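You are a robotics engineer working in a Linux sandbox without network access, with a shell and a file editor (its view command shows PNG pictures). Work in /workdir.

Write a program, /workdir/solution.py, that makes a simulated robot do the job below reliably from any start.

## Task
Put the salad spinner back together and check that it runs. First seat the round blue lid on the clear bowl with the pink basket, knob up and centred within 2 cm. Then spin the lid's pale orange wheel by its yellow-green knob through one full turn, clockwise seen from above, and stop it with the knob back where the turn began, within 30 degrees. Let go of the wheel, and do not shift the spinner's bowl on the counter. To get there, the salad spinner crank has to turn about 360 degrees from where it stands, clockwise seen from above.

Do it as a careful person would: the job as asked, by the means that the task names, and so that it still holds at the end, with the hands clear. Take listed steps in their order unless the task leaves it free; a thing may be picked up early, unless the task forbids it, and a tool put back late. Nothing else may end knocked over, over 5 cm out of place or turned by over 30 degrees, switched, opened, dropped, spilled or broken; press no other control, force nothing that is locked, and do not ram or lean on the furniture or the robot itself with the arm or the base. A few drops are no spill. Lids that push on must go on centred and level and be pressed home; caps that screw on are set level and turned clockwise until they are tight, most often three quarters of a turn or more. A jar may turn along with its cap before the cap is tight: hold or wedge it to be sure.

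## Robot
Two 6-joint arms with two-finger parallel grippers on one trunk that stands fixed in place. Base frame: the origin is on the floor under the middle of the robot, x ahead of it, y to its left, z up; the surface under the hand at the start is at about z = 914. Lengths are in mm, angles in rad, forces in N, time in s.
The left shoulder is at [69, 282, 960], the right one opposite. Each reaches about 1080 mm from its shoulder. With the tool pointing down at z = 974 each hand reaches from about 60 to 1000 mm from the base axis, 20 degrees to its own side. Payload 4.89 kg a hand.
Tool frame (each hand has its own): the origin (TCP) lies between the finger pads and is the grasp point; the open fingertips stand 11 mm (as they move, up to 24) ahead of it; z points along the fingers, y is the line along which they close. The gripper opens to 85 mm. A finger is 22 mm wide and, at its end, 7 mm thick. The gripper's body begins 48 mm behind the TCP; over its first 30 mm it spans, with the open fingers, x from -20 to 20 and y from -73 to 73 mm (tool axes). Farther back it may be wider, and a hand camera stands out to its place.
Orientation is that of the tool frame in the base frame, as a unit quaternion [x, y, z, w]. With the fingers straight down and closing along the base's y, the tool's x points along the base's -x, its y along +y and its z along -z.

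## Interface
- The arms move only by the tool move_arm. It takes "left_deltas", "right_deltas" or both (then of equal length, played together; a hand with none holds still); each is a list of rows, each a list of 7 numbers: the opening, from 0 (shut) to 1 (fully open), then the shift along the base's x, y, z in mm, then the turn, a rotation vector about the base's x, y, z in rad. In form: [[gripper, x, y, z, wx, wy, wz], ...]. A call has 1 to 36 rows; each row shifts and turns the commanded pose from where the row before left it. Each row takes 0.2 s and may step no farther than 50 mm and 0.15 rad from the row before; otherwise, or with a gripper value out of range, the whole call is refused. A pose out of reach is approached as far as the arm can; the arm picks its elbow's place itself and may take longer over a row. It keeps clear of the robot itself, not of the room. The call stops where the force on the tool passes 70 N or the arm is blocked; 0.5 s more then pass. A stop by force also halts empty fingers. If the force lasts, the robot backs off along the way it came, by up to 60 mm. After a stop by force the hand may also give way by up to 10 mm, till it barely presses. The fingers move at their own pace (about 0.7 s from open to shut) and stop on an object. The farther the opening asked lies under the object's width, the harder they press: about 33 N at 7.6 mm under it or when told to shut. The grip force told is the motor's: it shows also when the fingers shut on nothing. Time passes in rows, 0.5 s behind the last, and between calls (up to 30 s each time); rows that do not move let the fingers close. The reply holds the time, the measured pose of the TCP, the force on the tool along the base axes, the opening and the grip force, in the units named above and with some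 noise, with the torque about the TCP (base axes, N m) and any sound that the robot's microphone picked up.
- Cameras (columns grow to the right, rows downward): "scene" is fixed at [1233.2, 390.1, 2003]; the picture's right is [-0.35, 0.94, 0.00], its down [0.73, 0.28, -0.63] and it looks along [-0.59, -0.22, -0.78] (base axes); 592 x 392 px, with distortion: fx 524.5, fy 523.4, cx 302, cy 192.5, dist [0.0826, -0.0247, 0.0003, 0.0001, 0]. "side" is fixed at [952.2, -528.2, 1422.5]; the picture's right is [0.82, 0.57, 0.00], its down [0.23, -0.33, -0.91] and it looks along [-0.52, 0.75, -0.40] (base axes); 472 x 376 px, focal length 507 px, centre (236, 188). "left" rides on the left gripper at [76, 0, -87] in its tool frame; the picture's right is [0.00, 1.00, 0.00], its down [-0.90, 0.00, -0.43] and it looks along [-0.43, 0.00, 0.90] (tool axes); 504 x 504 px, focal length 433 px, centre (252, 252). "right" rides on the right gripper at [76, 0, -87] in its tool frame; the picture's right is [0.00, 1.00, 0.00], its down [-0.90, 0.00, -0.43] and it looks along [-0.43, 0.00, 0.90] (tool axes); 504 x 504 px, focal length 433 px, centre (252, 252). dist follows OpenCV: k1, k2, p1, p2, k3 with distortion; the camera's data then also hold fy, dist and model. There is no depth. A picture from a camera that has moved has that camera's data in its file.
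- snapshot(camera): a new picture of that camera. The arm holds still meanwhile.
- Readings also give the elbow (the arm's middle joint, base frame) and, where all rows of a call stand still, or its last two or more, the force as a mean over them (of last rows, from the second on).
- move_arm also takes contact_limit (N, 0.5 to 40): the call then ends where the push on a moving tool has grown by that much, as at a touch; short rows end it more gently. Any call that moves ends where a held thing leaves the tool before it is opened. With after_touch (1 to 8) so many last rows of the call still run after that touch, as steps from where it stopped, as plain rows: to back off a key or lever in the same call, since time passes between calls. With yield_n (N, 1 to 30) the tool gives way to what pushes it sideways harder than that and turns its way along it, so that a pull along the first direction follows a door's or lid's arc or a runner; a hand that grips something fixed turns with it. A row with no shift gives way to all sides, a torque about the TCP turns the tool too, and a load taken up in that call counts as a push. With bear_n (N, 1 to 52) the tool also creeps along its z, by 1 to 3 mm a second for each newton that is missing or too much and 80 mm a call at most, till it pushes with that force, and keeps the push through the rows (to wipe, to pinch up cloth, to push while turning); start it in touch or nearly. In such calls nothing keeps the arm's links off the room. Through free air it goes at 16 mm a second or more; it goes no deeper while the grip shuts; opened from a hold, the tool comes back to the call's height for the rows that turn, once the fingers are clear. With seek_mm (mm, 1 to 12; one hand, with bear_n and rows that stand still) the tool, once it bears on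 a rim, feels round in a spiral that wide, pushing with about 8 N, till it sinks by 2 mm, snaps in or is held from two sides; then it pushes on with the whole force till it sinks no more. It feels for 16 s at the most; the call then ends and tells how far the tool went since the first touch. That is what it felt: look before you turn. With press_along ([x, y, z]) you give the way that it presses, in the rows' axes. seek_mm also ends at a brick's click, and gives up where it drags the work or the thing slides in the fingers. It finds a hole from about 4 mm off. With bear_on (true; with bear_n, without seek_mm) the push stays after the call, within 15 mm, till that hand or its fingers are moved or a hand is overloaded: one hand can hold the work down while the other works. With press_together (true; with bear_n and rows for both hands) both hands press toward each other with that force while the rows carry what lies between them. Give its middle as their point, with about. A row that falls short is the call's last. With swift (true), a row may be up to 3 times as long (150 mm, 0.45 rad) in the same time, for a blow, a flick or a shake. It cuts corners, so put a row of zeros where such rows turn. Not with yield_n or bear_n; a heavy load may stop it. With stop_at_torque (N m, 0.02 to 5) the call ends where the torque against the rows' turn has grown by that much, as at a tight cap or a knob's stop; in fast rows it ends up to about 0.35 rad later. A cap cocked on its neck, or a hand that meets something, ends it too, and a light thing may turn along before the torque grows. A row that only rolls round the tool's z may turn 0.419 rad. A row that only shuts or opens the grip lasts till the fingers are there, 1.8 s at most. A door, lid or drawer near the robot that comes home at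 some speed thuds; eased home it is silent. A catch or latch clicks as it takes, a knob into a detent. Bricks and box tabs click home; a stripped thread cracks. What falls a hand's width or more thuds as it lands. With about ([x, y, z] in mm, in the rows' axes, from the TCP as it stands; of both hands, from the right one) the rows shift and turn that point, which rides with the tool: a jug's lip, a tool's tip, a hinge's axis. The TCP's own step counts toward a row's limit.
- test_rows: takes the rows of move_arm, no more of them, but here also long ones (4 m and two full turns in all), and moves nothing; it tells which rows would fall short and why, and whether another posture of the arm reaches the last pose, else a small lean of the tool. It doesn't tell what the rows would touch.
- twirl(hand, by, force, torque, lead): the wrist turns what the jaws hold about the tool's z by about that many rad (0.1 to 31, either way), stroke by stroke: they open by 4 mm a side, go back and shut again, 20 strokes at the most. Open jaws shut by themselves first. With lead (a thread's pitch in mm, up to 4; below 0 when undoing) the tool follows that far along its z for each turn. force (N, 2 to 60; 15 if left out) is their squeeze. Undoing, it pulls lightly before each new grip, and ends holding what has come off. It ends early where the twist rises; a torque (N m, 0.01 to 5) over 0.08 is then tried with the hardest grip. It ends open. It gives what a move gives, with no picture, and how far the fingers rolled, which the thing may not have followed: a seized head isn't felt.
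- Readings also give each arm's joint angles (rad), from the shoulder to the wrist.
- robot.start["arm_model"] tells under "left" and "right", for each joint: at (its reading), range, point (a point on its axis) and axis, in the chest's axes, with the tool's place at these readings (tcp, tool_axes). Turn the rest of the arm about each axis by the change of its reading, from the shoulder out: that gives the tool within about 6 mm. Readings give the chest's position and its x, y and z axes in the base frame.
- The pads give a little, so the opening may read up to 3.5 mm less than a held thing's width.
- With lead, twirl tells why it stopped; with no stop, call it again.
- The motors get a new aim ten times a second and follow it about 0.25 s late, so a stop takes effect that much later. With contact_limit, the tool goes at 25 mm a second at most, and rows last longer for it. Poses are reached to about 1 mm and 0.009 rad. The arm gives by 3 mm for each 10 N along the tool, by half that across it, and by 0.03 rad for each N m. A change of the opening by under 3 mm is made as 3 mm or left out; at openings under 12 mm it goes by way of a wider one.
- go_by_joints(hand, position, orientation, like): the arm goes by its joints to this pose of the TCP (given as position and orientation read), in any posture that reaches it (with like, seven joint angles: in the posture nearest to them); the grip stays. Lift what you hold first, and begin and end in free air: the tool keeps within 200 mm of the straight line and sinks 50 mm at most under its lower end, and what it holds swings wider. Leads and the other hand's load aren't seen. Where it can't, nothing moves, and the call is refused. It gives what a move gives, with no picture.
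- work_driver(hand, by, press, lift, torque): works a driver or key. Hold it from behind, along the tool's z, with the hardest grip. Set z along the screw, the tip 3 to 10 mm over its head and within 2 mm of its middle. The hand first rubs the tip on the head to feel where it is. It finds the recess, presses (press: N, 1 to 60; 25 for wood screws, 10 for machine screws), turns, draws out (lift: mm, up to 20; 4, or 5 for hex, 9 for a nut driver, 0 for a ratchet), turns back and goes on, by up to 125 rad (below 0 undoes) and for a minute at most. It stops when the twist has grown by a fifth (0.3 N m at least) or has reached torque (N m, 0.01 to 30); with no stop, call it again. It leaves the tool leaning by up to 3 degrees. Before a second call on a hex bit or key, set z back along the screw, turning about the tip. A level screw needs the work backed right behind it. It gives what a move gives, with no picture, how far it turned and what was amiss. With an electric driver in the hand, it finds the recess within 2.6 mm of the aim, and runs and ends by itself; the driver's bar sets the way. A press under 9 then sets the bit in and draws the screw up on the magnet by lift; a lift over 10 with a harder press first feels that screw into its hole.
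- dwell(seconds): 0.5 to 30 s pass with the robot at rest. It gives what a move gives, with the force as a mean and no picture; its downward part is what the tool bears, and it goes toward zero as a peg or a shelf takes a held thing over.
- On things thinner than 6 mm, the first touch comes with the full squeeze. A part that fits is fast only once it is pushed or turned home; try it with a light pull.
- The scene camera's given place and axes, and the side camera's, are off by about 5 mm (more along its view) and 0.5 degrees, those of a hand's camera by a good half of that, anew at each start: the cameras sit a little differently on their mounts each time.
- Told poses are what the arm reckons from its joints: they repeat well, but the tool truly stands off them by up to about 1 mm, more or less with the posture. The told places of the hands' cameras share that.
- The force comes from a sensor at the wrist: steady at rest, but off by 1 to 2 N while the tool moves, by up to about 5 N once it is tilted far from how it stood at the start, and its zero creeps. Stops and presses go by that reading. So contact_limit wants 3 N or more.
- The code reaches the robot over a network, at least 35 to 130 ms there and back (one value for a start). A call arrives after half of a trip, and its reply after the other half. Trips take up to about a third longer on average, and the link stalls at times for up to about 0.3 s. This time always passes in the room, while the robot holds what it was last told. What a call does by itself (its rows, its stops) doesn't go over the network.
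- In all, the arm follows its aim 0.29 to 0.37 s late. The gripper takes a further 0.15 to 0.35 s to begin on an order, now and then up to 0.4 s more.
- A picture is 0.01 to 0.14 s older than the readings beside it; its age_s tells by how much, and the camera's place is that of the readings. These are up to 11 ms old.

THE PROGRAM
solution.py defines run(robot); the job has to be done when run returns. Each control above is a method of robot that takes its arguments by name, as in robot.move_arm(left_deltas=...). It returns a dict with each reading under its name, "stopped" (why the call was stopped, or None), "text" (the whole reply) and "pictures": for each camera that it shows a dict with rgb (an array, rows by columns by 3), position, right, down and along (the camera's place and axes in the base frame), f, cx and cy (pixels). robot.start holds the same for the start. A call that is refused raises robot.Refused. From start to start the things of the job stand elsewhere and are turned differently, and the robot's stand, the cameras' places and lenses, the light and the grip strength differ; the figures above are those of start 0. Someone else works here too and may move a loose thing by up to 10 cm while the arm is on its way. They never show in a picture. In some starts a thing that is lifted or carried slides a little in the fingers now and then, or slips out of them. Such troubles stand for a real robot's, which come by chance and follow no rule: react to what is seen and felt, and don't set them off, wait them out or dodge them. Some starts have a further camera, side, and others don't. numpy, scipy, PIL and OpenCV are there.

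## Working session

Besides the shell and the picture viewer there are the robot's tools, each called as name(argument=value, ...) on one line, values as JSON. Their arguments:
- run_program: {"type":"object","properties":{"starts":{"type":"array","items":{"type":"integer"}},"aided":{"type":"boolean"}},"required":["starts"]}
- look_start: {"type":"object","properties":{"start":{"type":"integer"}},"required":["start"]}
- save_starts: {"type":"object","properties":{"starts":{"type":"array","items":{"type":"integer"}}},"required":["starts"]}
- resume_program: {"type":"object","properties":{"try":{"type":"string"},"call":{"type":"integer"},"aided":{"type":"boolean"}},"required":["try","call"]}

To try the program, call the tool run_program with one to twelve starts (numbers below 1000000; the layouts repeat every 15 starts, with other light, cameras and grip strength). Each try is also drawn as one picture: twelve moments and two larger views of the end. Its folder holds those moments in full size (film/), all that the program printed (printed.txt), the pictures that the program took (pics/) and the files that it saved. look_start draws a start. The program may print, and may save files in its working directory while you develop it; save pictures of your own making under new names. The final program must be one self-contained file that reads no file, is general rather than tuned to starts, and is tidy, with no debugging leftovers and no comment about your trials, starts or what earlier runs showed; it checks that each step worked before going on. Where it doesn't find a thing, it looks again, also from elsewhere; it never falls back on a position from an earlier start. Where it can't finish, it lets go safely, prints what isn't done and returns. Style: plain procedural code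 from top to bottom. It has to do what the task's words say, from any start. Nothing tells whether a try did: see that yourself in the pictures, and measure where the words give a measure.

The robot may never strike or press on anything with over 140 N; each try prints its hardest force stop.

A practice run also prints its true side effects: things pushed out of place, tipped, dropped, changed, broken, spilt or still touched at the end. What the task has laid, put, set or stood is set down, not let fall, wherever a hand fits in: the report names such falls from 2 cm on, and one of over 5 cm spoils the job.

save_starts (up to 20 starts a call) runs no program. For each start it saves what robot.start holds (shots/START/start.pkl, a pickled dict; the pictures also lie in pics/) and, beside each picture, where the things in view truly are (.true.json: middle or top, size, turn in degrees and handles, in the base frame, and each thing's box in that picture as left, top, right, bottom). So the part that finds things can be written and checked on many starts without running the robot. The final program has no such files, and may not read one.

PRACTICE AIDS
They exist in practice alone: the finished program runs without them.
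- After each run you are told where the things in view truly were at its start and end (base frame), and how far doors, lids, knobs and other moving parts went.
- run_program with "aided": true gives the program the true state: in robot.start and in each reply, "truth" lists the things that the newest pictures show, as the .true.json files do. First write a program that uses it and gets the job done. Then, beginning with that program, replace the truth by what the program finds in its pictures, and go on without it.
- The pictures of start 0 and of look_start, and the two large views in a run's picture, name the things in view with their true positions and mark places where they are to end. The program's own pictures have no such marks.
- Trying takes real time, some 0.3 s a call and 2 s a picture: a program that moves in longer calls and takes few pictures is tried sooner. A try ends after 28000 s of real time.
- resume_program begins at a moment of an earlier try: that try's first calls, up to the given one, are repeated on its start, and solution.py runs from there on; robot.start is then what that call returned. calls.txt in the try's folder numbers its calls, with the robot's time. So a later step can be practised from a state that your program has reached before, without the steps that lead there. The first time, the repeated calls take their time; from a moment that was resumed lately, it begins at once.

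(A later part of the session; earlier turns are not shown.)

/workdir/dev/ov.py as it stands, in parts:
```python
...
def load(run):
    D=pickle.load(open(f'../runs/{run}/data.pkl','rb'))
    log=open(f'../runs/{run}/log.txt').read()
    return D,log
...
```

View /workdir/dev/ov.png

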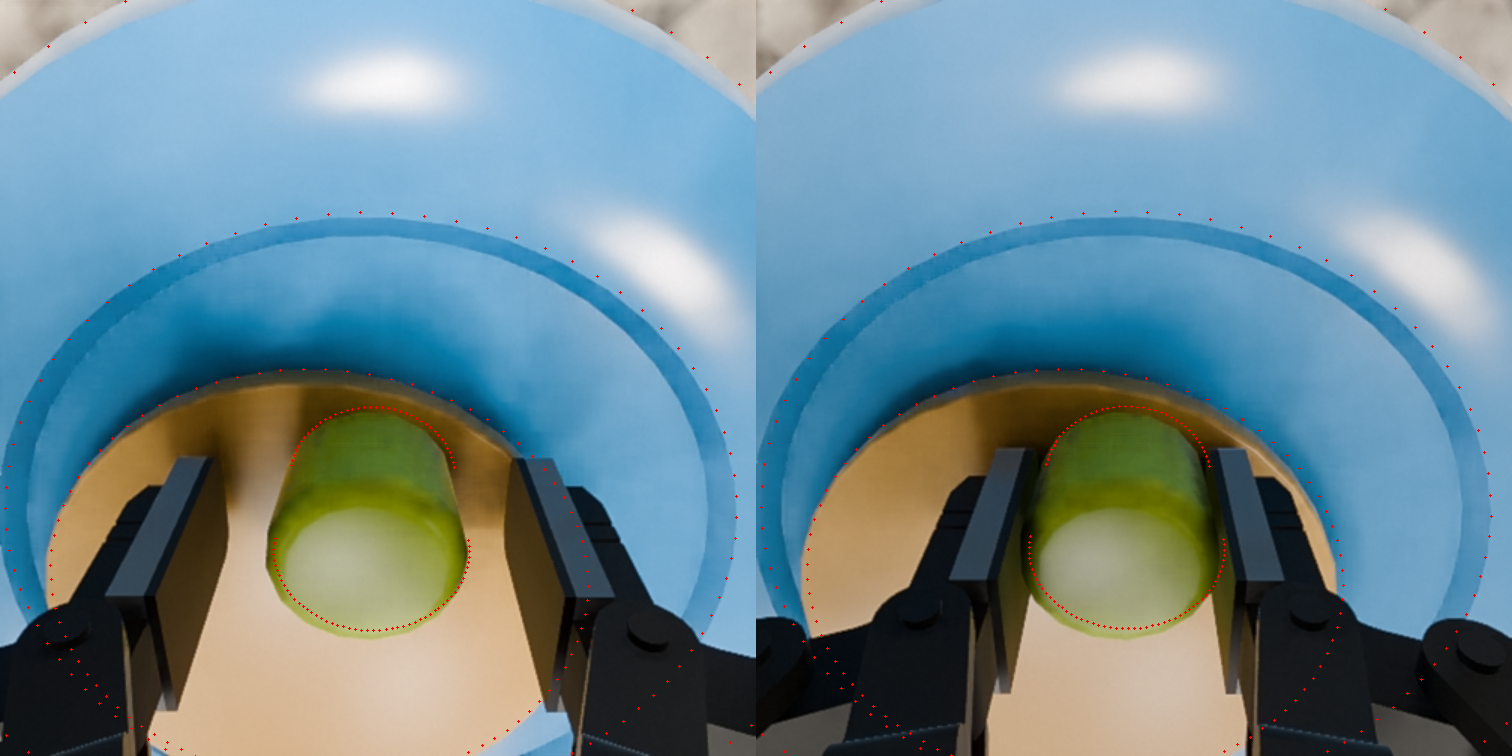

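run_program(starts=[1,3,9,12,13,24], aided=true)

```text
start 1: the program ran to its end; ended at 220 s after 159 calls; force stops 0; side effects: none; picture: runs/014_start1/film.png
truly, at the start (base frame, mm): salad spinner lid middle [618.0, -191.0, 931.0], turned -97.0 degrees; salad spinner middle [577.0, 227.0, 978.0], turned 69.0 degrees; salad spinner crank middle [626.0, -189.0, 956.0], turned to 0.0 degrees (shut 0.0, open 360.0); salad spinner basket middle [577.0, 227.0, 969.0], turned to -0.0 degrees (shut 0.0, open 360.0); gallon jar lid middle [722.0, -512.0, 1158.0], turned 0.0 degrees; gallon jar middle [722.0, -512.0, 1039.0], turned 0.0 degrees; oil drawer middle [626.0, 175.0, 768.0], slid to 0.0 (shut 0.0, open 292.0)
truly, at the end (base frame, mm): salad spinner lid middle [578.0, 226.0, 1057.0], turned -58.0 degrees; salad spinner middle [578.0, 226.0, 978.0], turned 69.0 degrees; salad spinner crank middle [584.0, 233.0, 1083.0], turned to 354.4 degrees (shut 0.0, open 360.0); gallon jar lid middle [722.0, -512.0, 1158.0], turned 0.0 degrees; salad spinner basket middle [578.0, 226.0, 969.0], turned to 0.0 degrees (shut 0.0, open 360.0); gallon jar middle [722.0, -512.0, 1039.0], turned 0.0 degrees
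truly, parts that move: salad spinner crank turns from 0 (shut) to 360 (open) degrees: 0 at the start, -2.2 to 354.4 on the way, 354.4 at the end; salad spinner basket turns from 0 (shut) to 360 (open) degrees: -0 at the start, -0.1 to -0 on the way, 0 at the end; oil drawer slides from 0 (shut) to 292 (open) mm: 0 at the start, 0 to 0 on the way, 0 at the end
Done: the lid sits 1.2 mm off the bowl's middle, and the wheel has turned 356 degrees clockwise.

start 3: the program ran to its end; ended at 218 s after 164 calls; force stops 0; side effects: none; picture: runs/014_start3/film.png
truly, at the start (base frame, mm): salad spinner lid middle [688.0, -137.0, 931.0], turned -167.0 degrees; salad spinner middle [777.0, 142.0, 978.0], turned 1.0 degrees; salad spinner crank middle [692.0, -144.0, 956.0], turned to 0.0 degrees (shut 0.0, open 360.0)
truly, at the end (base frame, mm): salad spinner lid middle [777.0, 141.0, 1057.0], turned -127.0 degrees; salad spinner middle [777.0, 141.0, 978.0], turned 0.0 degrees; salad spinner crank middle [786.0, 138.0, 1082.0], turned to 356.4 degrees (shut 0.0, open 360.0)
truly, parts that move: salad spinner crank turns from 0 (shut) to 360 (open) degrees: 0 at the start, -0.5 to 356.4 on the way, 356.4 at the end; salad spinner basket turns from 0 (shut) to 360 (open) degrees: -0 at the start, -0 to 0.2 on the way, 0.2 at the end; oil drawer slides from 0 (shut) to 292 (open) mm: 0 at the start, 0 to 0 on the way, 0 at the end; utensil top drawer slides from 0 (shut) to 292 (open) mm: 0 at the start, 0 to 0 on the way, 0 at the end
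Done: the lid sits 1.5 mm off the bowl's middle, and the wheel has turned 352 degrees clockwise.

start 9: the program ran to its end; ended at 195 s after 133 calls; force stops 0; side effects: none; picture: runs/014_start9/film.png
truly, at the start (base frame, mm): salad spinner lid middle [672.0, -273.0, 931.0], turned -86.0 degrees; salad spinner middle [673.0, 213.0, 978.0], turned 172.0 degrees; salad spinner crank middle [680.0, -270.0, 956.0], turned to 0.0 degrees (shut 0.0, open 360.0); salad spinner basket middle [673.0, 213.0, 969.0], turned to -0.0 degrees (shut 0.0, open 360.0); gallon jar lid middle [822.0, -562.0, 1158.0], turned 0.0 degrees
truly, at the end (base frame, mm): salad spinner lid middle [672.0, 212.0, 1057.0], turned -54.0 degrees; salad spinner middle [672.0, 212.0, 978.0], turned 172.0 degrees; salad spinner crank middle [678.0, 220.0, 1082.0], turned to 353.8 degrees (shut 0.0, open 360.0); gallon jar lid middle [822.0, -562.0, 1158.0], turned 0.0 degrees
truly, parts that move: salad spinner crank turns from 0 (shut) to 360 (open) degrees: 0 at the start, -0.2 to 353.8 on the way, 353.8 at the end; salad spinner basket turns from 0 (shut) to 360 (open) degrees: -0 at the start, -0.1 to 0.1 on the way, 0.1 at the end; oil drawer slides from 0 (shut) to 292 (open) mm: 0 at the start, 0 to 0 on the way, 0 at the end; utensil top drawer slides from 0 (shut) to 292 (open) mm: 0 at the start, 0 to 0 on the way, 0 at the end
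Done: the lid sits 1.4 mm off the bowl's middle, and the wheel has turned 354 degrees clockwise.

start 12: the program ran to its end; ended at 265 s after 196 calls; force stops 0; side effects: none; picture: runs/014_start12/film.png
truly, at the start (base frame, mm): salad spinner lid middle [664.0, -276.0, 931.0], turned 122.0 degrees; salad spinner middle [717.0, 58.0, 978.0], turned -178.0 degrees; salad spinner crank middle [659.0, -282.0, 956.0], turned to 0.0 degrees (shut 0.0, open 360.0); salad spinner basket middle [717.0, 58.0, 969.0], turned to -0.0 degrees (shut 0.0, open 360.0)
truly, at the end (base frame, mm): salad spinner lid middle [718.0, 58.0, 1057.0], turned 47.0 degrees; salad spinner middle [718.0, 58.0, 978.0], turned -177.0 degrees; salad spinner crank middle [704.0, 64.0, 1083.0], turned to 315.6 degrees (shut 0.0, open 360.0); gallon jar lid middle [822.0, -562.0, 1158.0], turned 0.0 degrees
truly, parts that move: salad spinner crank turns from 0 (shut) to 360 (open) degrees: 0 at the start, -85.1 to 315.6 on the way, 315.6 at the end; salad spinner basket turns from 0 (shut) to 360 (open) degrees: -0 at the start, -0.9 to -0 on the way, -0.6 at the end; oil drawer slides from 0 (shut) to 292 (open) mm: 0 at the start, 0 to 0 on the way, 0 at the end; utensil top drawer slides from 0 (shut) to 292 (open) mm: 0 at the start, 0 to 0 on the way, 0 at the end
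Done: the lid sits 1.4 mm off the bowl's middle, and the wheel has turned 401 degrees clockwise.

start 13: the program ran to its end; ended at 176 s after 122 calls; force stops 0; side effects: none; picture: runs/014_start13/film.png
truly, at the start (base frame, mm): salad spinner lid middle [758.0, -154.0, 931.0], turned -112.0 degrees; salad spinner middle [737.0, 180.0, 978.0], turned -143.0 degrees; salad spinner crank middle [766.0, -155.0, 956.0], turned to 0.0 degrees (shut 0.0, open 360.0)
truly, at the end (base frame, mm): salad spinner lid middle [738.0, 179.0, 1056.0], turned -95.0 degrees; salad spinner middle [738.0, 179.0, 978.0], turned -144.0 degrees; salad spinner crank middle [747.0, 181.0, 1081.0], turned to 354.6 degrees (shut 0.0, open 360.0); gallon jar lid middle [822.0, -512.0, 1158.0], turned 0.0 degrees
truly, parts that move: salad spinner crank turns from 0 (shut) to 360 (open) degrees: 0 at the start, -0.5 to 354.6 on the way, 354.6 at the end; salad spinner basket turns from 0 (shut) to 360 (open) degrees: -0 at the start, -0 to 0.7 on the way, 0.7 at the end; oil drawer slides from 0 (shut) to 292 (open) mm: 0 at the start, 0 to 0 on the way, 0 at the end; utensil top drawer slides from 0 (shut) to 292 (open) mm: 0 at the start, 0 to 0 on the way, 0 at the end
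Done: the lid sits 0.8 mm off the bowl's middle, and the wheel has turned 355 degrees clockwise.

start 24: the program ran to its end; ended at 180 s after 115 calls; force stops 0; side effects: none; picture: runs/014_start24/film.png
truly, at the start (base frame, mm): salad spinner lid middle [672.0, -273.0, 931.0], turned -86.0 degrees; salad spinner middle [673.0, 213.0, 978.0], turned 172.0 degrees; salad spinner crank middle [680.0, -270.0, 956.0], turned to 0.0 degrees (shut 0.0, open 360.0); salad spinner basket middle [673.0, 213.0, 969.0], turned to -0.0 degrees (shut 0.0, open 360.0); gallon jar lid middle [822.0, -562.0, 1158.0], turned 0.0 degrees
truly, at the end (base frame, mm): salad spinner lid middle [672.0, 214.0, 1057.0], turned -54.0 degrees; salad spinner middle [672.0, 214.0, 978.0], turned 173.0 degrees; salad spinner crank middle [677.0, 222.0, 1082.0], turned to 356.5 degrees (shut 0.0, open 360.0); gallon jar lid middle [822.0, -562.0, 1158.0], turned 0.0 degrees
truly, parts that move: salad spinner crank turns from 0 (shut) to 360 (open) degrees: 0 at the start, -1.2 to 356.5 on the way, 356.5 at the end; salad spinner basket turns from 0 (shut) to 360 (open) degrees: -0 at the start, -0.1 to 0.2 on the way, 0.2 at the end; oil drawer slides from 0 (shut) to 292 (open) mm: 0 at the start, 0 to 0 on the way, 0 at the end; utensil top drawer slides from 0 (shut) to 292 (open) mm: 0 at the start, 0 to 0 on the way, 0 at the end
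Done: the lid sits 1.4 mm off the bowl's middle, and the wheel has turned 358 degrees clockwise.
```

```bash
cd /workdir; grep -v "agreed\|spot_\|fit_lid -> lid\|carry -> \|pick_up -> \|bowl_has_moved -> False" runs/014_start12/log.txt | sed -n '15,140p' | cut -c1-170 | sed 's/  */ /g'
```

```text
 46.0 #36 snap scene | lid [664.0, -276.0, 914.0] tilt 0 yaw 122.0 | bowl [717.0, 58.0] | crank 0.0
 46.0 find_bowl(left, [707.5, 54.0, 914.0])
 50.6 #39 snap left | lid [664.0, -276.0, 914.0] tilt 0 yaw 122.0 | bowl [717.0, 58.0] | crank 0.0
 50.6 measure_bowl -> [716.9, 58.3, 914.0]
 50.6 find_bowl -> [716.9, 58.3, 914.0]
 50.6 find_lid(left)
 52.0 #41 snap scene | lid [664.0, -276.0, 914.0] tilt 0 yaw 122.0 | bowl [717.0, 58.0] | crank 0.0
 55.7 #44 snap left | lid [664.0, -276.0, 914.0] tilt 0 yaw 122.0 | bowl [717.0, 58.0] | crank 0.0
 55.7 find_lid -> lid(664.1 -275.5 914.2 tilt -0.0 -0.0 ax 269.0 cr 121.4 wa 147.6)
 55.7 seat_lid(lid(664.1 -275.5 914.2 tilt -0.0 -0.0 ax 269.0 cr 121.4 wa 147.6), [716.9, 58.3, 914.0], 4.00)
 60.6 find_lid(right, [664.1, -275.5, 914.2])
 64.1 #48 snap right | lid [664.0, -276.0, 914.0] tilt 0 yaw 122.0 | bowl [717.0, 58.0] | crank 0.0
 64.1 find_lid -> lid(663.4 -275.4 914.3 tilt 0.0 -0.0 ax 268.8 cr 120.8 wa 148.0)
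 64.1 move_lid(plan(right lean 0 [[675.0, -200.0, 929.0], [675.0, -200.0, 1060.0], [717.0, 58.0, 1060.0]]), lid(663.4 -275.4 914.3 tilt 0.0 -0.0 ax 268.8 cr 120.8 wa 1
 64.1 pick_up(right, lid(663.4 -275.4 914.3 tilt 0.0 -0.0 ax 268.8 cr 120.8 wa 148.0), R)
 64.1 straddle_knob(right, lid(663.4 -275.4 914.3 tilt 0.0 -0.0 ax 268.8 cr 120.8 wa 148.0), R)
 69.2 #52 snap right | lid [664.0, -276.0, 914.0] tilt 0 yaw 122.0 | bowl [717.0, 58.0] | crank 0.0
 71.9 #53 move right 9 rows -> [643.4, -257.2, 980.1] F [0.6, 0.7, -0.2] gap 53.2 stopped None
 73.0 #55 snap right | lid [664.0, -276.0, 914.0] tilt 0 yaw 122.0 | bowl [717.0, 58.0] | crank 0.0
 73.0 straddle_knob -> lid(663.3 -275.3 915.3 tilt -0.2 -0.4 ax 267.9 cr 121.3 wa 146.6)
 77.6 #59 snap right | lid [664.0, -275.0, 929.0] tilt 0 yaw 120.0 | bowl [717.0, 58.0] | crank -1.1
 77.6 lid_in_hand -> lid(663.1 -274.1 930.0 tilt -0.0 -0.4 ax 265.3 cr 120.5 wa 144.8)
 78.9 #61 snap scene | lid [664.0, -275.0, 929.0] tilt 0 yaw 120.0 | bowl [717.0, 58.0] | crank -1.1
 78.9 carry(right, lid(663.1 -274.1 930.0 tilt -0.0 -0.4 ax 265.3 cr 120.5 wa 144.8), [[675.4, -200.3, 929.0]])
 81.5 #64 snap right | lid [668.0, -207.0, 914.0] tilt 0 yaw 119.0 | bowl [717.0, 58.0] | crank 6.3
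 81.5 fit_lid -> None
 81.5 lid_in_hand -> None
 81.5 let_go(right)
 83.0 #65 move right 9 rows -> [654.2, -185.6, 995.2] F [0.0, -0.3, 1.0] gap 33.6 stopped stopped in row 3 (right hand): the force on the tool changed by as much a
 85.8 move_lid -> [716.9, 58.3, 914.0]
 85.8 find_lid(right, [653.9, -185.6, 914.0])
 90.4 #71 snap right | lid [668.0, -207.0, 914.0] tilt 0 yaw 119.0 | bowl [717.0, 58.0] | crank 6.4
 90.4 find_lid -> lid(667.9 -206.1 914.2 tilt -0.0 -0.0 ax 266.0 cr 111.9 wa 154.1)
 90.4 move_lid(plan(right lean 4 [[669.0, -199.0, 929.0], [669.0, -199.0, 1060.0], [717.0, 58.0, 1060.0]]), lid(667.9 -206.1 914.2 tilt -0.0 -0.0 ax 266.0 cr 111.9 wa 
 90.4 pick_up(right, lid(667.9 -206.1 914.2 tilt -0.0 -0.0 ax 266.0 cr 111.9 wa 154.1), R)
 90.4 straddle_knob(right, lid(667.9 -206.1 914.2 tilt -0.0 -0.0 ax 266.0 cr 111.9 wa 154.1), R)
 95.5 #75 snap right | lid [668.0, -207.0, 914.0] tilt 0 yaw 119.0 | bowl [717.0, 58.0] | crank 6.4
 98.2 #76 move right 9 rows -> [651.3, -185.3, 979.6] F [0.8, -0.7, 0.1] gap 53.2 stopped None
 99.3 #78 snap right | lid [668.0, -207.0, 914.0] tilt 0 yaw 119.0 | bowl [717.0, 58.0] | crank 6.4
 99.3 straddle_knob -> lid(667.8 -206.0 915.2 tilt -0.2 -0.3 ax 264.6 cr 112.3 wa 152.4)
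 103.8 #82 snap right | lid [668.0, -206.0, 929.0] tilt 0 yaw 119.0 | bowl [717.0, 58.0] | crank 6.4
 103.8 lid_in_hand -> lid(667.0 -204.7 930.6 tilt -0.2 -0.3 ax 263.9 cr 112.0 wa 151.9)
 105.1 #84 snap scene | lid [668.0, -206.0, 929.0] tilt 0 yaw 119.0 | bowl [717.0, 58.0] | crank 6.4
 105.1 carry(right, lid(667.0 -204.7 930.6 tilt -0.2 -0.3 ax 263.9 cr 112.0 wa 151.9), [[669.2, -199.3, 929.0]])
 107.4 #87 snap right | lid [669.0, -201.0, 927.0] tilt 1 yaw 119.0 | bowl [717.0, 58.0] | crank 6.4
 107.4 lid_in_hand -> lid(668.8 -200.6 928.8 tilt -0.2 0.1 ax 264.0 cr 111.9 wa 152.1)
 108.7 #89 snap scene | lid [669.0, -201.0, 927.0] tilt 1 yaw 119.0 | bowl [717.0, 58.0] | crank 6.4
 108.7 carry(right, lid(668.8 -200.6 928.8 tilt -0.2 0.1 ax 264.0 cr 111.9 wa 152.1), [[669.2, -199.3, 1060.0],[716.9, 58.3, 1060.0]])
 114.1 #92 snap right | lid [735.0, 51.0, 1048.0] tilt 4 yaw 47.0 | bowl [718.0, 59.0] | crank -82.0
 114.1 fit_lid -> None
 114.1 lid_in_hand -> None
 114.1 let_go(right)
 116.1 #93 move right 36 rows -> [696.4, 73.6, 1115.4] F [-0.2, -0.2, 1.0] gap 33.2 stopped stopped in row 6 (right hand): the force on the tool changed by as much 
 118.8 move_lid -> [716.9, 58.3, 914.0]
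 118.8 find_lid(right, [696.9, 73.8, 1040.0])
 123.1 #99 snap right | lid [735.0, 50.0, 1042.0] tilt 4 yaw 48.0 | bowl [718.0, 59.0] | crank -82.3
 125.7 #102 snap right | lid [735.0, 50.0, 1042.0] tilt 4 yaw 48.0 | bowl [718.0, 59.0] | crank -82.3
 125.7 find_lid -> lid(736.1 51.0 1040.2 tilt -0.6 -2.7 ax 189.2 cr 129.9 wa 59.3)
 125.7 check_bowl(left, [716.9, 58.3, 914.0])
 129.8 #105 snap left | lid [735.0, 50.0, 1042.0] tilt 4 yaw 48.0 | bowl [718.0, 59.0] | crank -82.3
 129.8 measure_bowl -> [716.8, 59.2, 914.0]
 129.8 check_bowl -> [716.9, 58.3, 914.0]
 133.5 find_lid(left, [736.1, 51.0, 1040.2])
 136.9 #109 snap left | lid [735.0, 50.0, 1042.0] tilt 4 yaw 48.0 | bowl [718.0, 59.0] | crank -82.3
 136.9 find_lid -> lid(735.7 49.5 1040.3 tilt -1.7 -2.6 ax 194.6 cr 130.2 wa 64.5)
 136.9 check_bowl(right, [716.9, 58.3, 914.0])
 141.1 #112 snap right | lid [735.0, 50.0, 1042.0] tilt 4 yaw 48.0 | bowl [718.0, 59.0] | crank -82.3
 141.1 measure_bowl -> [719.0, 57.6, 914.0]
 141.1 check_bowl -> [716.9, 58.3, 914.0]
 143.9 move_lid(plan(left lean 0 [[736.0, 49.0, 1060.0], [717.0, 58.0, 1060.0]]), lid(735.7 49.5 1040.3 tilt -1.7 -2.6 ax 194.6 cr 130.2 wa 64.5), [716.9, 58.3, 914.0])
 143.9 pick_up(left, lid(735.7 49.5 1040.3 tilt -1.7 -2.6 ax 194.6 cr 130.2 wa 64.5), R)
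 143.9 straddle_knob(left, lid(735.7 49.5 1040.3 tilt -1.7 -2.6 ax 194.6 cr 130.2 wa 64.5), R)
 148.6 #117 snap left | lid [735.0, 50.0, 1042.0] tilt 4 yaw 48.0 | bowl [718.0, 59.0] | crank -82.3
 151.4 #118 move left 9 rows -> [693.3, 77.7, 1105.3] F [0.0, -0.3, 0.1] gap 53.2 stopped None
 152.5 #120 snap left | lid [735.0, 50.0, 1042.0] tilt 4 yaw 48.0 | bowl [718.0, 59.0] | crank -82.3
 152.5 straddle_knob -> lid(735.0 50.4 1044.2 tilt -2.2 -3.8 ax 195.4 cr 129.9 wa 65.5)
 157.4 #124 snap left | lid [735.0, 50.0, 1057.0] tilt 4 yaw 48.0 | bowl [718.0, 59.0] | crank -81.6
 157.4 lid_in_hand -> lid(735.4 50.7 1059.3 tilt -2.0 -3.9 ax 195.0 cr 129.4 wa 65.6)
 157.4 carry(left, lid(735.4 50.7 1059.3 tilt -2.0 -3.9 ax 195.0 cr 129.4 wa 65.6), [[735.7, 49.5, 1060.0]])
 159.6 #127 snap left | lid [736.0, 48.0, 1058.0] tilt 0 yaw 48.0 | bowl [718.0, 59.0] | crank -81.6
 159.6 lid_in_hand -> lid(735.7 49.2 1060.1 tilt -0.2 -0.0 ax 195.1 cr 129.4 wa 65.6)
 159.6 carry(left, lid(735.7 49.2 1060.1 tilt -0.2 -0.0 ax 195.1 cr 129.4 wa 65.6), [[716.9, 58.3, 1060.0]])
 161.8 #130 snap left | lid [718.0, 57.0, 1058.0] tilt 0 yaw 47.0 | bowl [718.0, 59.0] | crank -81.6
 161.8 lid_in_hand -> lid(717.1 58.3 1059.9 tilt -0.1 0.2 ax 194.3 cr 129.0 wa 65.4)
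 161.8 check_bowl(right, [716.9, 58.3, 914.0])
 165.6 #133 snap right | lid [718.0, 57.0, 1058.0] tilt 0 yaw 47.0 | bowl [718.0, 59.0] | crank -81.6
 165.6 measure_bowl -> [719.5, 58.1, 914.0]
 165.6 check_bowl -> [716.9, 58.3, 914.0]
 165.6 carry(left, lid(717.1 58.3 1059.9 tilt -0.1 0.2 ax 194.3 cr 129.0 wa 65.4), [[716.9, 58.3, 1052.0]])
 167.8 #136 snap left | lid [717.0, 57.0, 1050.0] tilt 0 yaw 47.0 | bowl [718.0, 59.0] | crank -81.6
 167.8 lid_in_hand -> lid(716.4 58.4 1052.1 tilt -0.1 0.1 ax 194.6 cr 128.9 wa 65.7)
 167.8 let_go(left)
 169.7 #137 move left 36 rows -> [679.1, 84.0, 1108.5] F [0.3, -0.5, -0.9] gap 33.2 stopped stopped in row 6 (left hand): the force on the tool changed by as much a
 172.4 move_lid -> [716.9, 58.3, 914.0]
 172.4 find_lid(left, [679.5, 84.0, 1040.0])
 179.6 #144 snap left | lid [718.0, 58.0, 1040.0] tilt 1 yaw 47.0 | bowl [718.0, 58.0] | crank -85.1
 182.0 #147 snap left | lid [718.0, 58.0, 1040.0] tilt 1 yaw 47.0 | bowl [718.0, 58.0] | crank -85.1
 182.0 find_lid -> lid(718.4 58.5 1040.2 tilt -0.2 0.7 ax 196.1 cr 132.0 wa 64.1)
 182.0 seat_lid -> [lid(718.4 58.5 1040.2 tilt -0.2 0.7 ax 196.1 cr 132.0 wa 64.1),[716.9, 58.3, 914.0]]
 182.0 turn_wheel(lid(718.4 58.5 1040.2 tilt -0.2 0.7 ax 196.1 cr 132.0 wa 64.1), [716.9, 58.3, 914.0], 2.58)
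 182.0 find_lid(left, [718.4, 58.5, 1040.2])
 184.6 #150 snap left | lid [718.0, 58.0, 1040.0] tilt 1 yaw 47.0 | bowl [718.0, 58.0] | crank -85.1
 184.6 find_lid -> lid(718.3 58.4 1040.2 tilt -0.2 0.7 ax 195.7 cr 132.1 wa 63.6)
 184.6 crank(left, lid(718.3 58.4 1040.2 tilt -0.2 0.7 ax 195.7 cr 132.1 wa 63.6), 3.14)
 184.6 straddle_knob(left, lid(718.3 58.4 1040.2 tilt -0.2 0.7 ax 195.7 cr 132.1 wa 63.6), R, 4.00)
 192.4 #154 snap left | lid [718.0, 58.0, 1040.0] tilt 1 yaw 47.0 | bowl [718.0, 58.0] | crank -85.1
 195.1 #155 move left 9 rows -> [679.5, 82.0, 1110.8] F [-0.1, -0.2, -0.1] gap 52.8 stopped None
 196.2 #157 snap left | lid [718.0, 58.0, 1040.0] tilt 1 yaw 47.0 | bowl [718.0, 58.0] | crank -85.1
 196.2 straddle_knob -> lid(717.7 57.1 1041.5 tilt 0.0 1.1 ax 191.6 cr 132.5 wa 59.1)
 208.1 find_lid(left, [718.3, 58.4, 1040.2])
 212.7 #165 snap left | lid [718.0, 58.0, 1040.0] tilt 1 yaw 47.0 | bowl [718.0, 58.0] | crank 93.3
 212.7 find_lid -> lid(718.3 58.3 1040.2 tilt -0.4 0.6 ax 197.2 cr 314.6 wa -117.4)
 212.7 seat_lid(lid(718.3 58.3 1040.2 tilt -0.4 0.6 ax 197.2 cr 314.6 wa -117.4), [716.9, 58.3, 914.0], 12.00)
 212.7 seat_lid -> [lid(718.3 58.3 1040.2 tilt -0.4 0.6 ax 197.2 cr 314.6 wa -117.4),[716.9, 58.3, 914.0]]
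 212.7 crank(left, lid(718.3 58.3 1040.2 tilt -0.4 0.6 ax 197.2 cr 314.6 wa -117.4), 3.14)
 212.7 straddle_knob(left, lid(718.3 58.3 1040.2 tilt -0.4 0.6 ax 197.2 cr 314.6 wa -117.4), R, 4.00)
 220.6 #169 snap left | lid [718.0, 58.0, 1040.0] tilt 1 yaw 47.0 | bowl [718.0, 58.0] | crank 93.3
 223.1 #170 move left 8 rows -> [730.7, 26.1, 1110.8] F [-0.1, 0.0, 0.2] gap 52.8 stopped None
 224.2 #172 snap left | lid [718.0, 58.0, 1040.0] tilt 1 yaw 47.0 | bowl [718.0, 58.0] | crank 93.3
 224.2 straddle_knob -> lid(717.9 57.0 1042.5 tilt 0.1 1.3 ax 195.4 cr 313.9 wa -118.5)
 236.2 find_lid(left, [718.3, 58.3, 1040.2])
 240.3 #180 snap left | lid [718.0, 58.0, 1040.0] tilt 1 yaw 47.0 | bowl [718.0, 58.0] | crank 270.9
 240.3 find_lid -> lid(718.4 58.9 1040.2 tilt -0.3 0.7 ax 195.6 cr 135.7 wa 59.9)
 240.3 seat_lid(lid(718.4 58.9 1040.2 tilt -0.3 0.7 ax 195.6 cr 135.7 wa 59.9), [716.9, 58.3, 914.0], 12.00)
 240.3 seat_lid -> [lid(718.4 58.9 1040.2 tilt -0.3 0.7 ax 195.6 cr 135.7 wa 59.9),[716.9, 58.3, 914.0]]
 240.3 crank(left, lid(718.4 58.9 1040.2 tilt -0.3 0.7 ax 195.6 cr 135.7 wa 59.9), 0.80)
```

View /workdir/runs/014_start12/film.png

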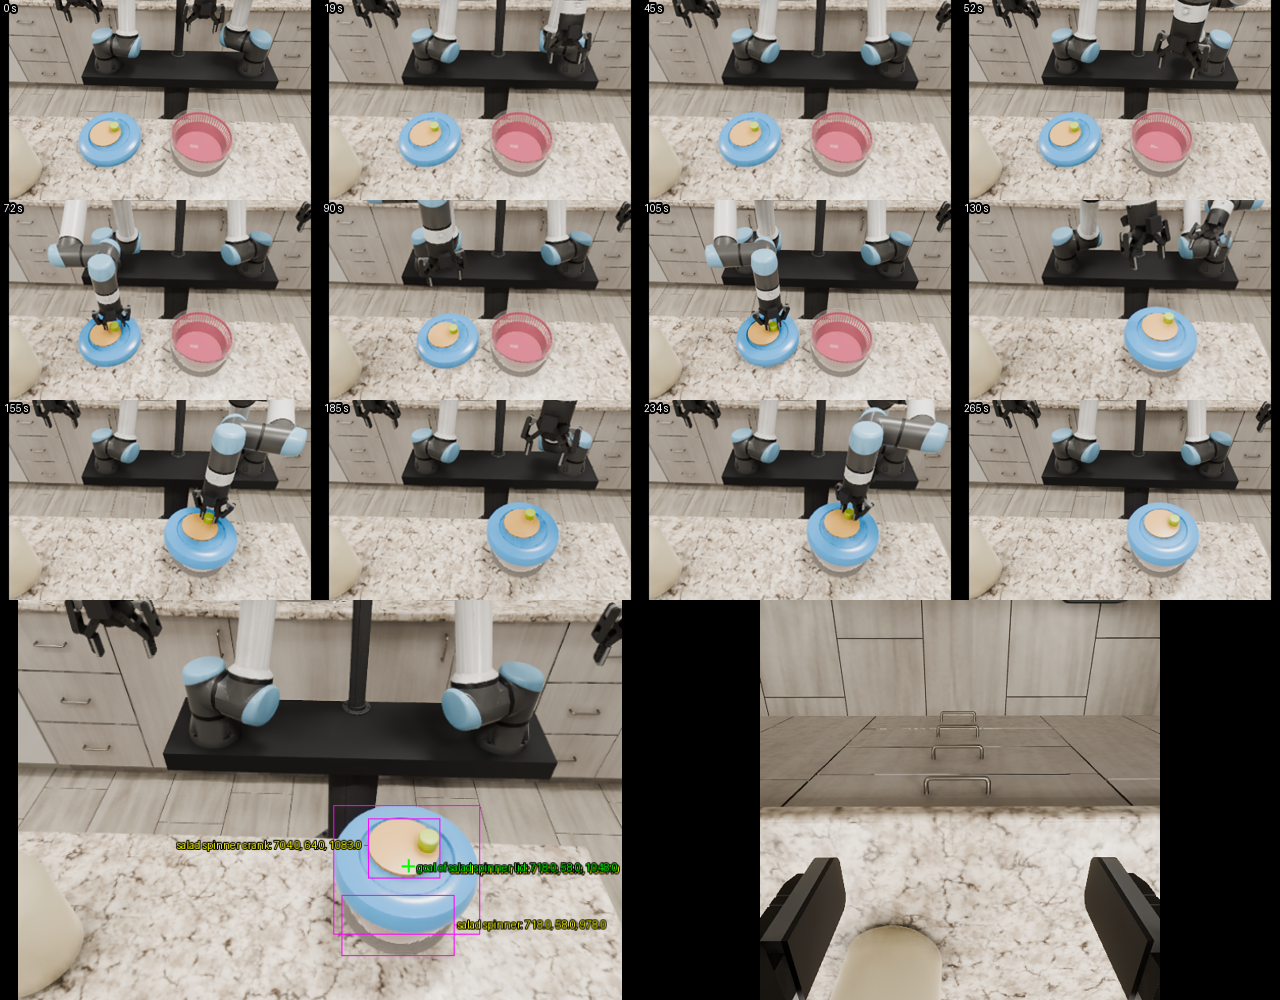

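```bash
cd /workdir/dev; cat > shots.py <<'EOF'
import pickle, sys, numpy as np, cv2
from PIL import Image
D=pickle.load(open(f'../runs/{sys.argv[1]}/data.pkl','rb'))
ims=[cv2.resize(p['rgb'],(400,400)) for n,c,p,t in D['shots'] if str(n) in sys.argv[2:]]
while len(ims)%4 and len(ims)>4: ims.append(ims[0]*0)
rows=[np.concatenate(ims[i:i+4],1) for i in range(0,len(ims),4)]
Image.fromarray(np.concatenate(rows,0)).save('ov.png')
EOF
python3 shots.py 014_start12 59 64 87 92; sed -n '86,96p' ../runs/014_start12/calls.txt | cut -c1-250; cd ..; for s in 1 3 9 13 24; do echo == $s; grep -n "None$\|stopped stopped\|plan_carry" runs/014_start$s/log.txt | grep -v "stopped None" | cut -c1-150 | sed 's/  */ /g'; done
```

```text
86 107.4 s dwell
87 107.5 s snapshot
88 108.7 s dwell
89 108.7 s snapshot
90 113.1 s move_arm
91 114.1 s dwell
92 114.2 s snapshot
93 116.1 s move_arm
94 117.7 s move_arm
95 118.8 s move_arm
96 120.5 s move_arm
== 1
34: 57.3 plan_carry -> plan(left lean 4 [[602.0, -34.0, 929.0], [602.0, -34.0, 1060.0], [577.0, 227.0, 1060.0]])
44: 65.9 fit_lid -> None
45: 67.3 straddle_knob -> None
57: 74.6 plan_carry -> plan(right lean 8 [[597.0, -34.0, 929.0], [597.0, -34.0, 1060.0], [577.0, 227.0, 1060.0]])
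66: 82.6 plan_carry -> plan(right lean 8 [[597.0, -34.0, 929.0], [597.0, -34.0, 1060.0], [577.0, 227.0, 1060.0]])
90: 101.4 lid_in_hand -> None
92: 102.8 #80 move right 9 rows -> [612.2, -57.7, 995.6] F [0.2, 0.0, -1.2] gap 33.6 stopped stopped in row 3 (right hand): the force on the too
102: 109.9 plan_carry -> plan(left lean 0 [[597.0, -35.0, 929.0], [597.0, -35.0, 1060.0], [577.0, 227.0, 1060.0]])
111: 117.8 plan_carry -> plan(left lean 0 [[596.0, -35.0, 929.0], [596.0, -35.0, 1060.0], [577.0, 227.0, 1060.0]])
159: 149.7 #118 move left 36 rows -> [597.9, 209.6, 1107.5] F [0.4, -0.1, -1.3] gap 33.1 stopped stopped in row 5 (left hand): the force on the 
== 3
34: 57.0 plan_carry -> plan(left lean 0 [[655.0, -91.0, 929.0], [655.0, -91.0, 1060.0], [777.0, 141.0, 1060.0]])
58: 74.3 lid_in_hand -> None
60: 75.6 #61 move left 9 rows -> [633.6, -105.1, 994.2] F [-0.3, -0.2, 1.2] gap 33.2 stopped stopped in row 3 (left hand): the force on the too
70: 82.8 plan_carry -> plan(left lean 0 [[664.0, -95.0, 929.0], [664.0, -95.0, 1060.0], [777.0, 141.0, 1060.0]])
100: 103.3 #86 move left 17 rows -> [650.5, -87.1, 1124.9] F [0.2, 0.4, -0.3] gap 0.0 stopped stopped in row 7 (left hand): the held thing left 
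113: 113.5 plan_carry -> plan(left lean 0 [[630.0, -75.0, 929.0], [630.0, -75.0, 1060.0], [777.0, 141.0, 1060.0]])
161: 145.6 #123 move left 36 rows -> [766.3, 118.2, 1108.6] F [-0.1, 0.6, -1.8] gap 33.2 stopped stopped in row 6 (left hand): the force on the 
== 9
34: 56.3 plan_carry -> plan(right lean 20 [[672.0, -49.0, 929.0], [672.0, -49.0, 1060.0], [673.0, 213.0, 1060.0]])
43: 64.5 plan_carry -> plan(right lean 20 [[672.0, -49.0, 929.0], [672.0, -49.0, 1060.0], [673.0, 213.0, 1060.0]])
53: 73.6 fit_lid -> None
54: 75.0 straddle_knob -> None
66: 82.9 plan_carry -> plan(right lean 20 [[713.0, -46.0, 929.0], [713.0, -46.0, 1060.0], [673.0, 213.0, 1060.0]])
114: 116.5 #91 move right 36 rows -> [693.0, 194.5, 1109.3] F [0.5, -0.2, -2.3] gap 32.7 stopped stopped in row 6 (right hand): the force on the
== 13
34: 59.2 plan_carry -> plan(left lean 16 [[754.0, -81.0, 929.0], [754.0, -81.0, 1060.0], [737.0, 181.0, 1060.0]])
82: 93.0 #72 move left 36 rows -> [743.0, 153.9, 1109.9] F [-0.8, -0.1, -1.6] gap 33.2 stopped stopped in row 6 (left hand): the force on the t
116: 134.3 fit_lid -> None
120: 136.9 fit_lid -> None
124: 140.1 fit_lid -> None
== 24
34: 57.7 plan_carry -> plan(right lean 20 [[672.0, -50.0, 929.0], [672.0, -50.0, 1060.0], [673.0, 212.0, 1060.0]])
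43: 66.1 plan_carry -> plan(right lean 20 [[672.0, -50.0, 929.0], [672.0, -50.0, 1060.0], [673.0, 212.0, 1060.0]])
86: 101.1 #73 move right 36 rows -> [691.1, 193.9, 1113.0] F [-0.5, -0.1, -2.3] gap 32.8 stopped stopped in row 8 (right hand): the force on the
```

View /workdir/dev/ov.png

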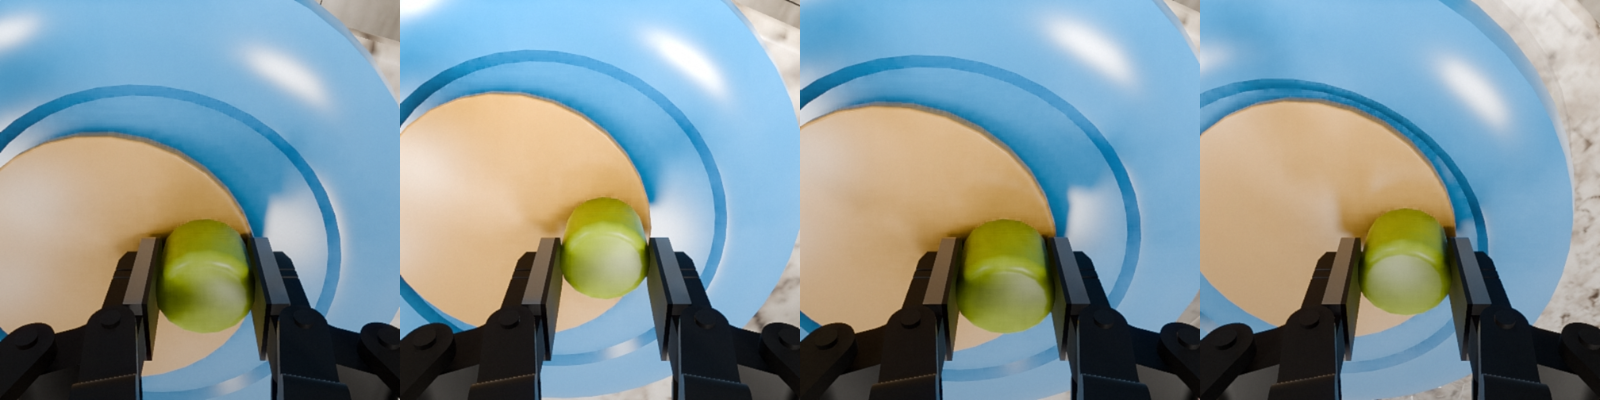

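```bash
cd /workdir; sed -n '34,125p' runs/014_start3/log.txt | grep -v "agreed\|spot_\|fit_lid -> lid\|carry -> \|pick_up\|bowl_has_moved -> False\|scene\|move_lid\|straddle_knob(" | cut -c1-260 | sed 's/  */ /g'; echo; sed -n '86,93p' runs/014_start1/log.txt | cut -c1-200| sed 's/  */ /g'; sed -n '112,130p' runs/014_start13/log.txt | cut -c1-200| sed 's/  */ /g'; cd dev;  python3 shots.py 014_start3 $(grep "snap left" ../runs/014_start3/log.txt | sed -n '8,19p' | sed 's/.*#\([0-9]*\).*/\1/')
```

```text
 62.0 #48 snap left | lid [688.0, -137.0, 914.0] tilt 0 yaw -167.0 | bowl [777.0, 142.0] | crank 0.0
 64.8 #49 move left 9 rows -> [664.7, -151.2, 980.8] F [-0.1, 0.6, 0.2] gap 53.2 stopped None
 65.9 #51 snap left | lid [688.0, -137.0, 914.0] tilt 0 yaw -167.0 | bowl [777.0, 142.0] | crank 0.0
 65.9 straddle_knob -> lid(687.6 -137.0 916.4 tilt -0.2 -0.5 ax 339.7 cr 194.1 wa 145.6)
 70.4 #55 snap left | lid [687.0, -137.0, 929.0] tilt 0 yaw -167.0 | bowl [777.0, 142.0] | crank -0.4
 70.4 lid_in_hand -> lid(687.1 -136.8 932.1 tilt 0.4 -0.5 ax 337.1 cr 193.0 wa 144.1)
 71.7 carry(left, lid(687.1 -136.8 932.1 tilt 0.4 -0.5 ax 337.1 cr 193.0 wa 144.1), [[655.5, -90.7, 929.0]])
 74.3 #60 snap left | lid [662.0, -100.0, 914.0] tilt 0 yaw -164.0 | bowl [777.0, 142.0] | crank 7.7
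 74.3 lid_in_hand -> None
 74.3 let_go(left)
 75.6 #61 move left 9 rows -> [633.6, -105.1, 994.2] F [-0.3, -0.2, 1.2] gap 33.2 stopped stopped in row 3 (left hand): the force on the tool changed by as much as was asked; the commanded pose now lies on the row's line, as far along as the tool got
 78.3 find_lid(left, [633.0, -105.1, 914.0])
 82.8 #67 snap left | lid [662.0, -100.0, 914.0] tilt 0 yaw -164.0 | bowl [777.0, 142.0] | crank 7.8
 82.8 find_lid -> lid(661.8 -99.8 914.4 tilt -0.0 -0.0 ax 342.0 cr 189.6 wa 152.4)
 87.8 #71 snap left | lid [662.0, -100.0, 914.0] tilt 0 yaw -164.0 | bowl [777.0, 142.0] | crank 7.8
 90.5 #72 move left 9 rows -> [637.6, -109.1, 981.6] F [0.0, 0.6, -0.2] gap 53.2 stopped None
 91.6 #74 snap left | lid [662.0, -100.0, 914.0] tilt 0 yaw -164.0 | bowl [777.0, 142.0] | crank 7.8
 91.6 straddle_knob -> lid(661.0 -99.7 916.7 tilt 0.1 -0.3 ax 340.7 cr 187.6 wa 153.1)
 96.1 #78 snap left | lid [661.0, -100.0, 929.0] tilt 0 yaw -164.0 | bowl [777.0, 142.0] | crank 7.4
 96.1 lid_in_hand -> lid(660.6 -99.3 932.2 tilt 0.5 -0.3 ax 339.6 cr 187.3 wa 152.3)
 97.3 carry(left, lid(660.6 -99.3 932.2 tilt 0.5 -0.3 ax 339.6 cr 187.3 wa 152.3), [[664.1, -95.0, 929.0]])
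 99.6 #83 snap left | lid [665.0, -95.0, 926.0] tilt 1 yaw -164.0 | bowl [777.0, 142.0] | crank 7.4
 99.6 lid_in_hand -> lid(664.0 -95.0 928.8 tilt 0.2 0.2 ax 340.0 cr 187.7 wa 152.3)
 100.9 carry(left, lid(664.0 -95.0 928.8 tilt 0.2 0.2 ax 340.0 cr 187.7 wa 152.3), [[664.1, -95.0, 1060.0],[777.0, 141.4, 1060.0]])
 103.3 #86 move left 17 rows -> [650.5, -87.1, 1124.9] F [0.2, 0.4, -0.3] gap 0.0 stopped stopped in row 7 (left hand): the held thing left the tool; the commanded pose is now the measured one
 103.3 let_go(left)
 106.1 find_lid(left, [650.1, -87.4, 1040.0])
 110.6 #92 snap left | lid [617.0, -93.0, 914.0] tilt 0 yaw -148.0 | bowl [777.0, 142.0] | crank 5.4
 113.5 #95 snap left | lid [617.0, -93.0, 914.0] tilt 0 yaw -148.0 | bowl [777.0, 142.0] | crank 5.4
 113.5 find_lid -> lid(617.0 -93.6 914.4 tilt -0.0 -0.0 ax -1.0 cr 208.4 wa 150.6)
 118.6 #99 snap left | lid [617.0, -93.0, 914.0] tilt 0 yaw -148.0 | bowl [777.0, 142.0] | crank 5.4
 121.3 #100 move left 9 rows -> [598.2, -111.0, 980.2] F [-0.1, 0.8, 0.2] gap 52.8 stopped None
 122.3 #102 snap left | lid [617.0, -93.0, 914.0] tilt 0 yaw -148.0 | bowl [777.0, 142.0] | crank 5.4
 122.3 straddle_knob -> lid(616.5 -92.9 916.2 tilt -0.0 -0.2 ax -2.1 cr 207.2 wa 150.7)
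 126.8 #106 snap left | lid [617.0, -93.0, 929.0] tilt 0 yaw -148.0 | bowl [777.0, 142.0] | crank 5.1

 97.3 carry(right, lid(616.7 -275.0 928.5 tilt 0.6 -0.7 ax 52.4 cr 265.6 wa 146.7), [[597.4, -34.5, 929.0]])
 101.4 #79 snap right | lid [597.0, -34.0, 915.0] tilt 0 yaw -77.0 | bowl [577.0, 227.0] | crank -2.1
 101.4 agreed [0.68, 0.9, 0.94, 1.0]
 101.4 fit_lid -> lid(596.3 -33.8 915.1 tilt 1.2 -0.3 ax 69.5 cr 285.5 wa 143.9)
 101.4 lid_in_hand -> None
 101.4 let_go(right)
 102.8 #80 move right 9 rows -> [612.2, -57.7, 995.6] F [0.2, 0.0, -1.2] gap 33.6 stopped stopped in row 3 (right hand): the force on the tool changed by as much as was asked; the commanded pose
 105.4 move_lid -> [576.5, 226.7, 914.0]
 128.8 find_lid(left, [737.5, 180.1, 1039.9])
 134.3 #97 snap left | lid [738.0, 180.0, 1039.0] tilt 0 yaw -95.0 | bowl [738.0, 180.0] | crank 177.6
 134.3 spot_lid -> [743.0, 183.0, 1040.0]
 134.3 agreed [0.83, 1.0, 0.93, 0.14]
 134.3 fit_lid -> None
 136.9 #100 snap left | lid [738.0, 180.0, 1039.0] tilt 0 yaw -95.0 | bowl [738.0, 180.0] | crank 177.6
 136.9 spot_lid -> [744.0, 184.0, 1040.0]
 136.9 agreed [0.82, 1.0, 0.93, 0.13]
 136.9 fit_lid -> None
 140.1 #103 snap left | lid [738.0, 180.0, 1039.0] tilt 0 yaw -95.0 | bowl [738.0, 180.0] | crank 177.6
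 140.1 spot_lid -> [738.0, 177.0, 1040.0]
 140.1 agreed [0.79, 0.97, 0.87, 0.13]
 140.1 fit_lid -> None
 143.8 #106 snap left | lid [738.0, 180.0, 1039.0] tilt 0 yaw -95.0 | bowl [738.0, 180.0] | crank 177.6
 143.8 spot_lid -> [744.0, 179.0, 1040.0]
 143.8 agreed [0.84, 1.0, 1.0, 1.0]
 143.8 fit_lid -> lid(738.4 179.7 1039.2 tilt -0.3 -0.3 ax 50.6 cr 86.4 wa -35.8)
 143.8 agreed [0.83, 1.0, 1.0, 1.0]
 143.8 fit_lid -> lid(738.1 180.0 1039.9 tilt -0.1 -0.1 ax 51.1 cr 86.7 wa -35.6)
```

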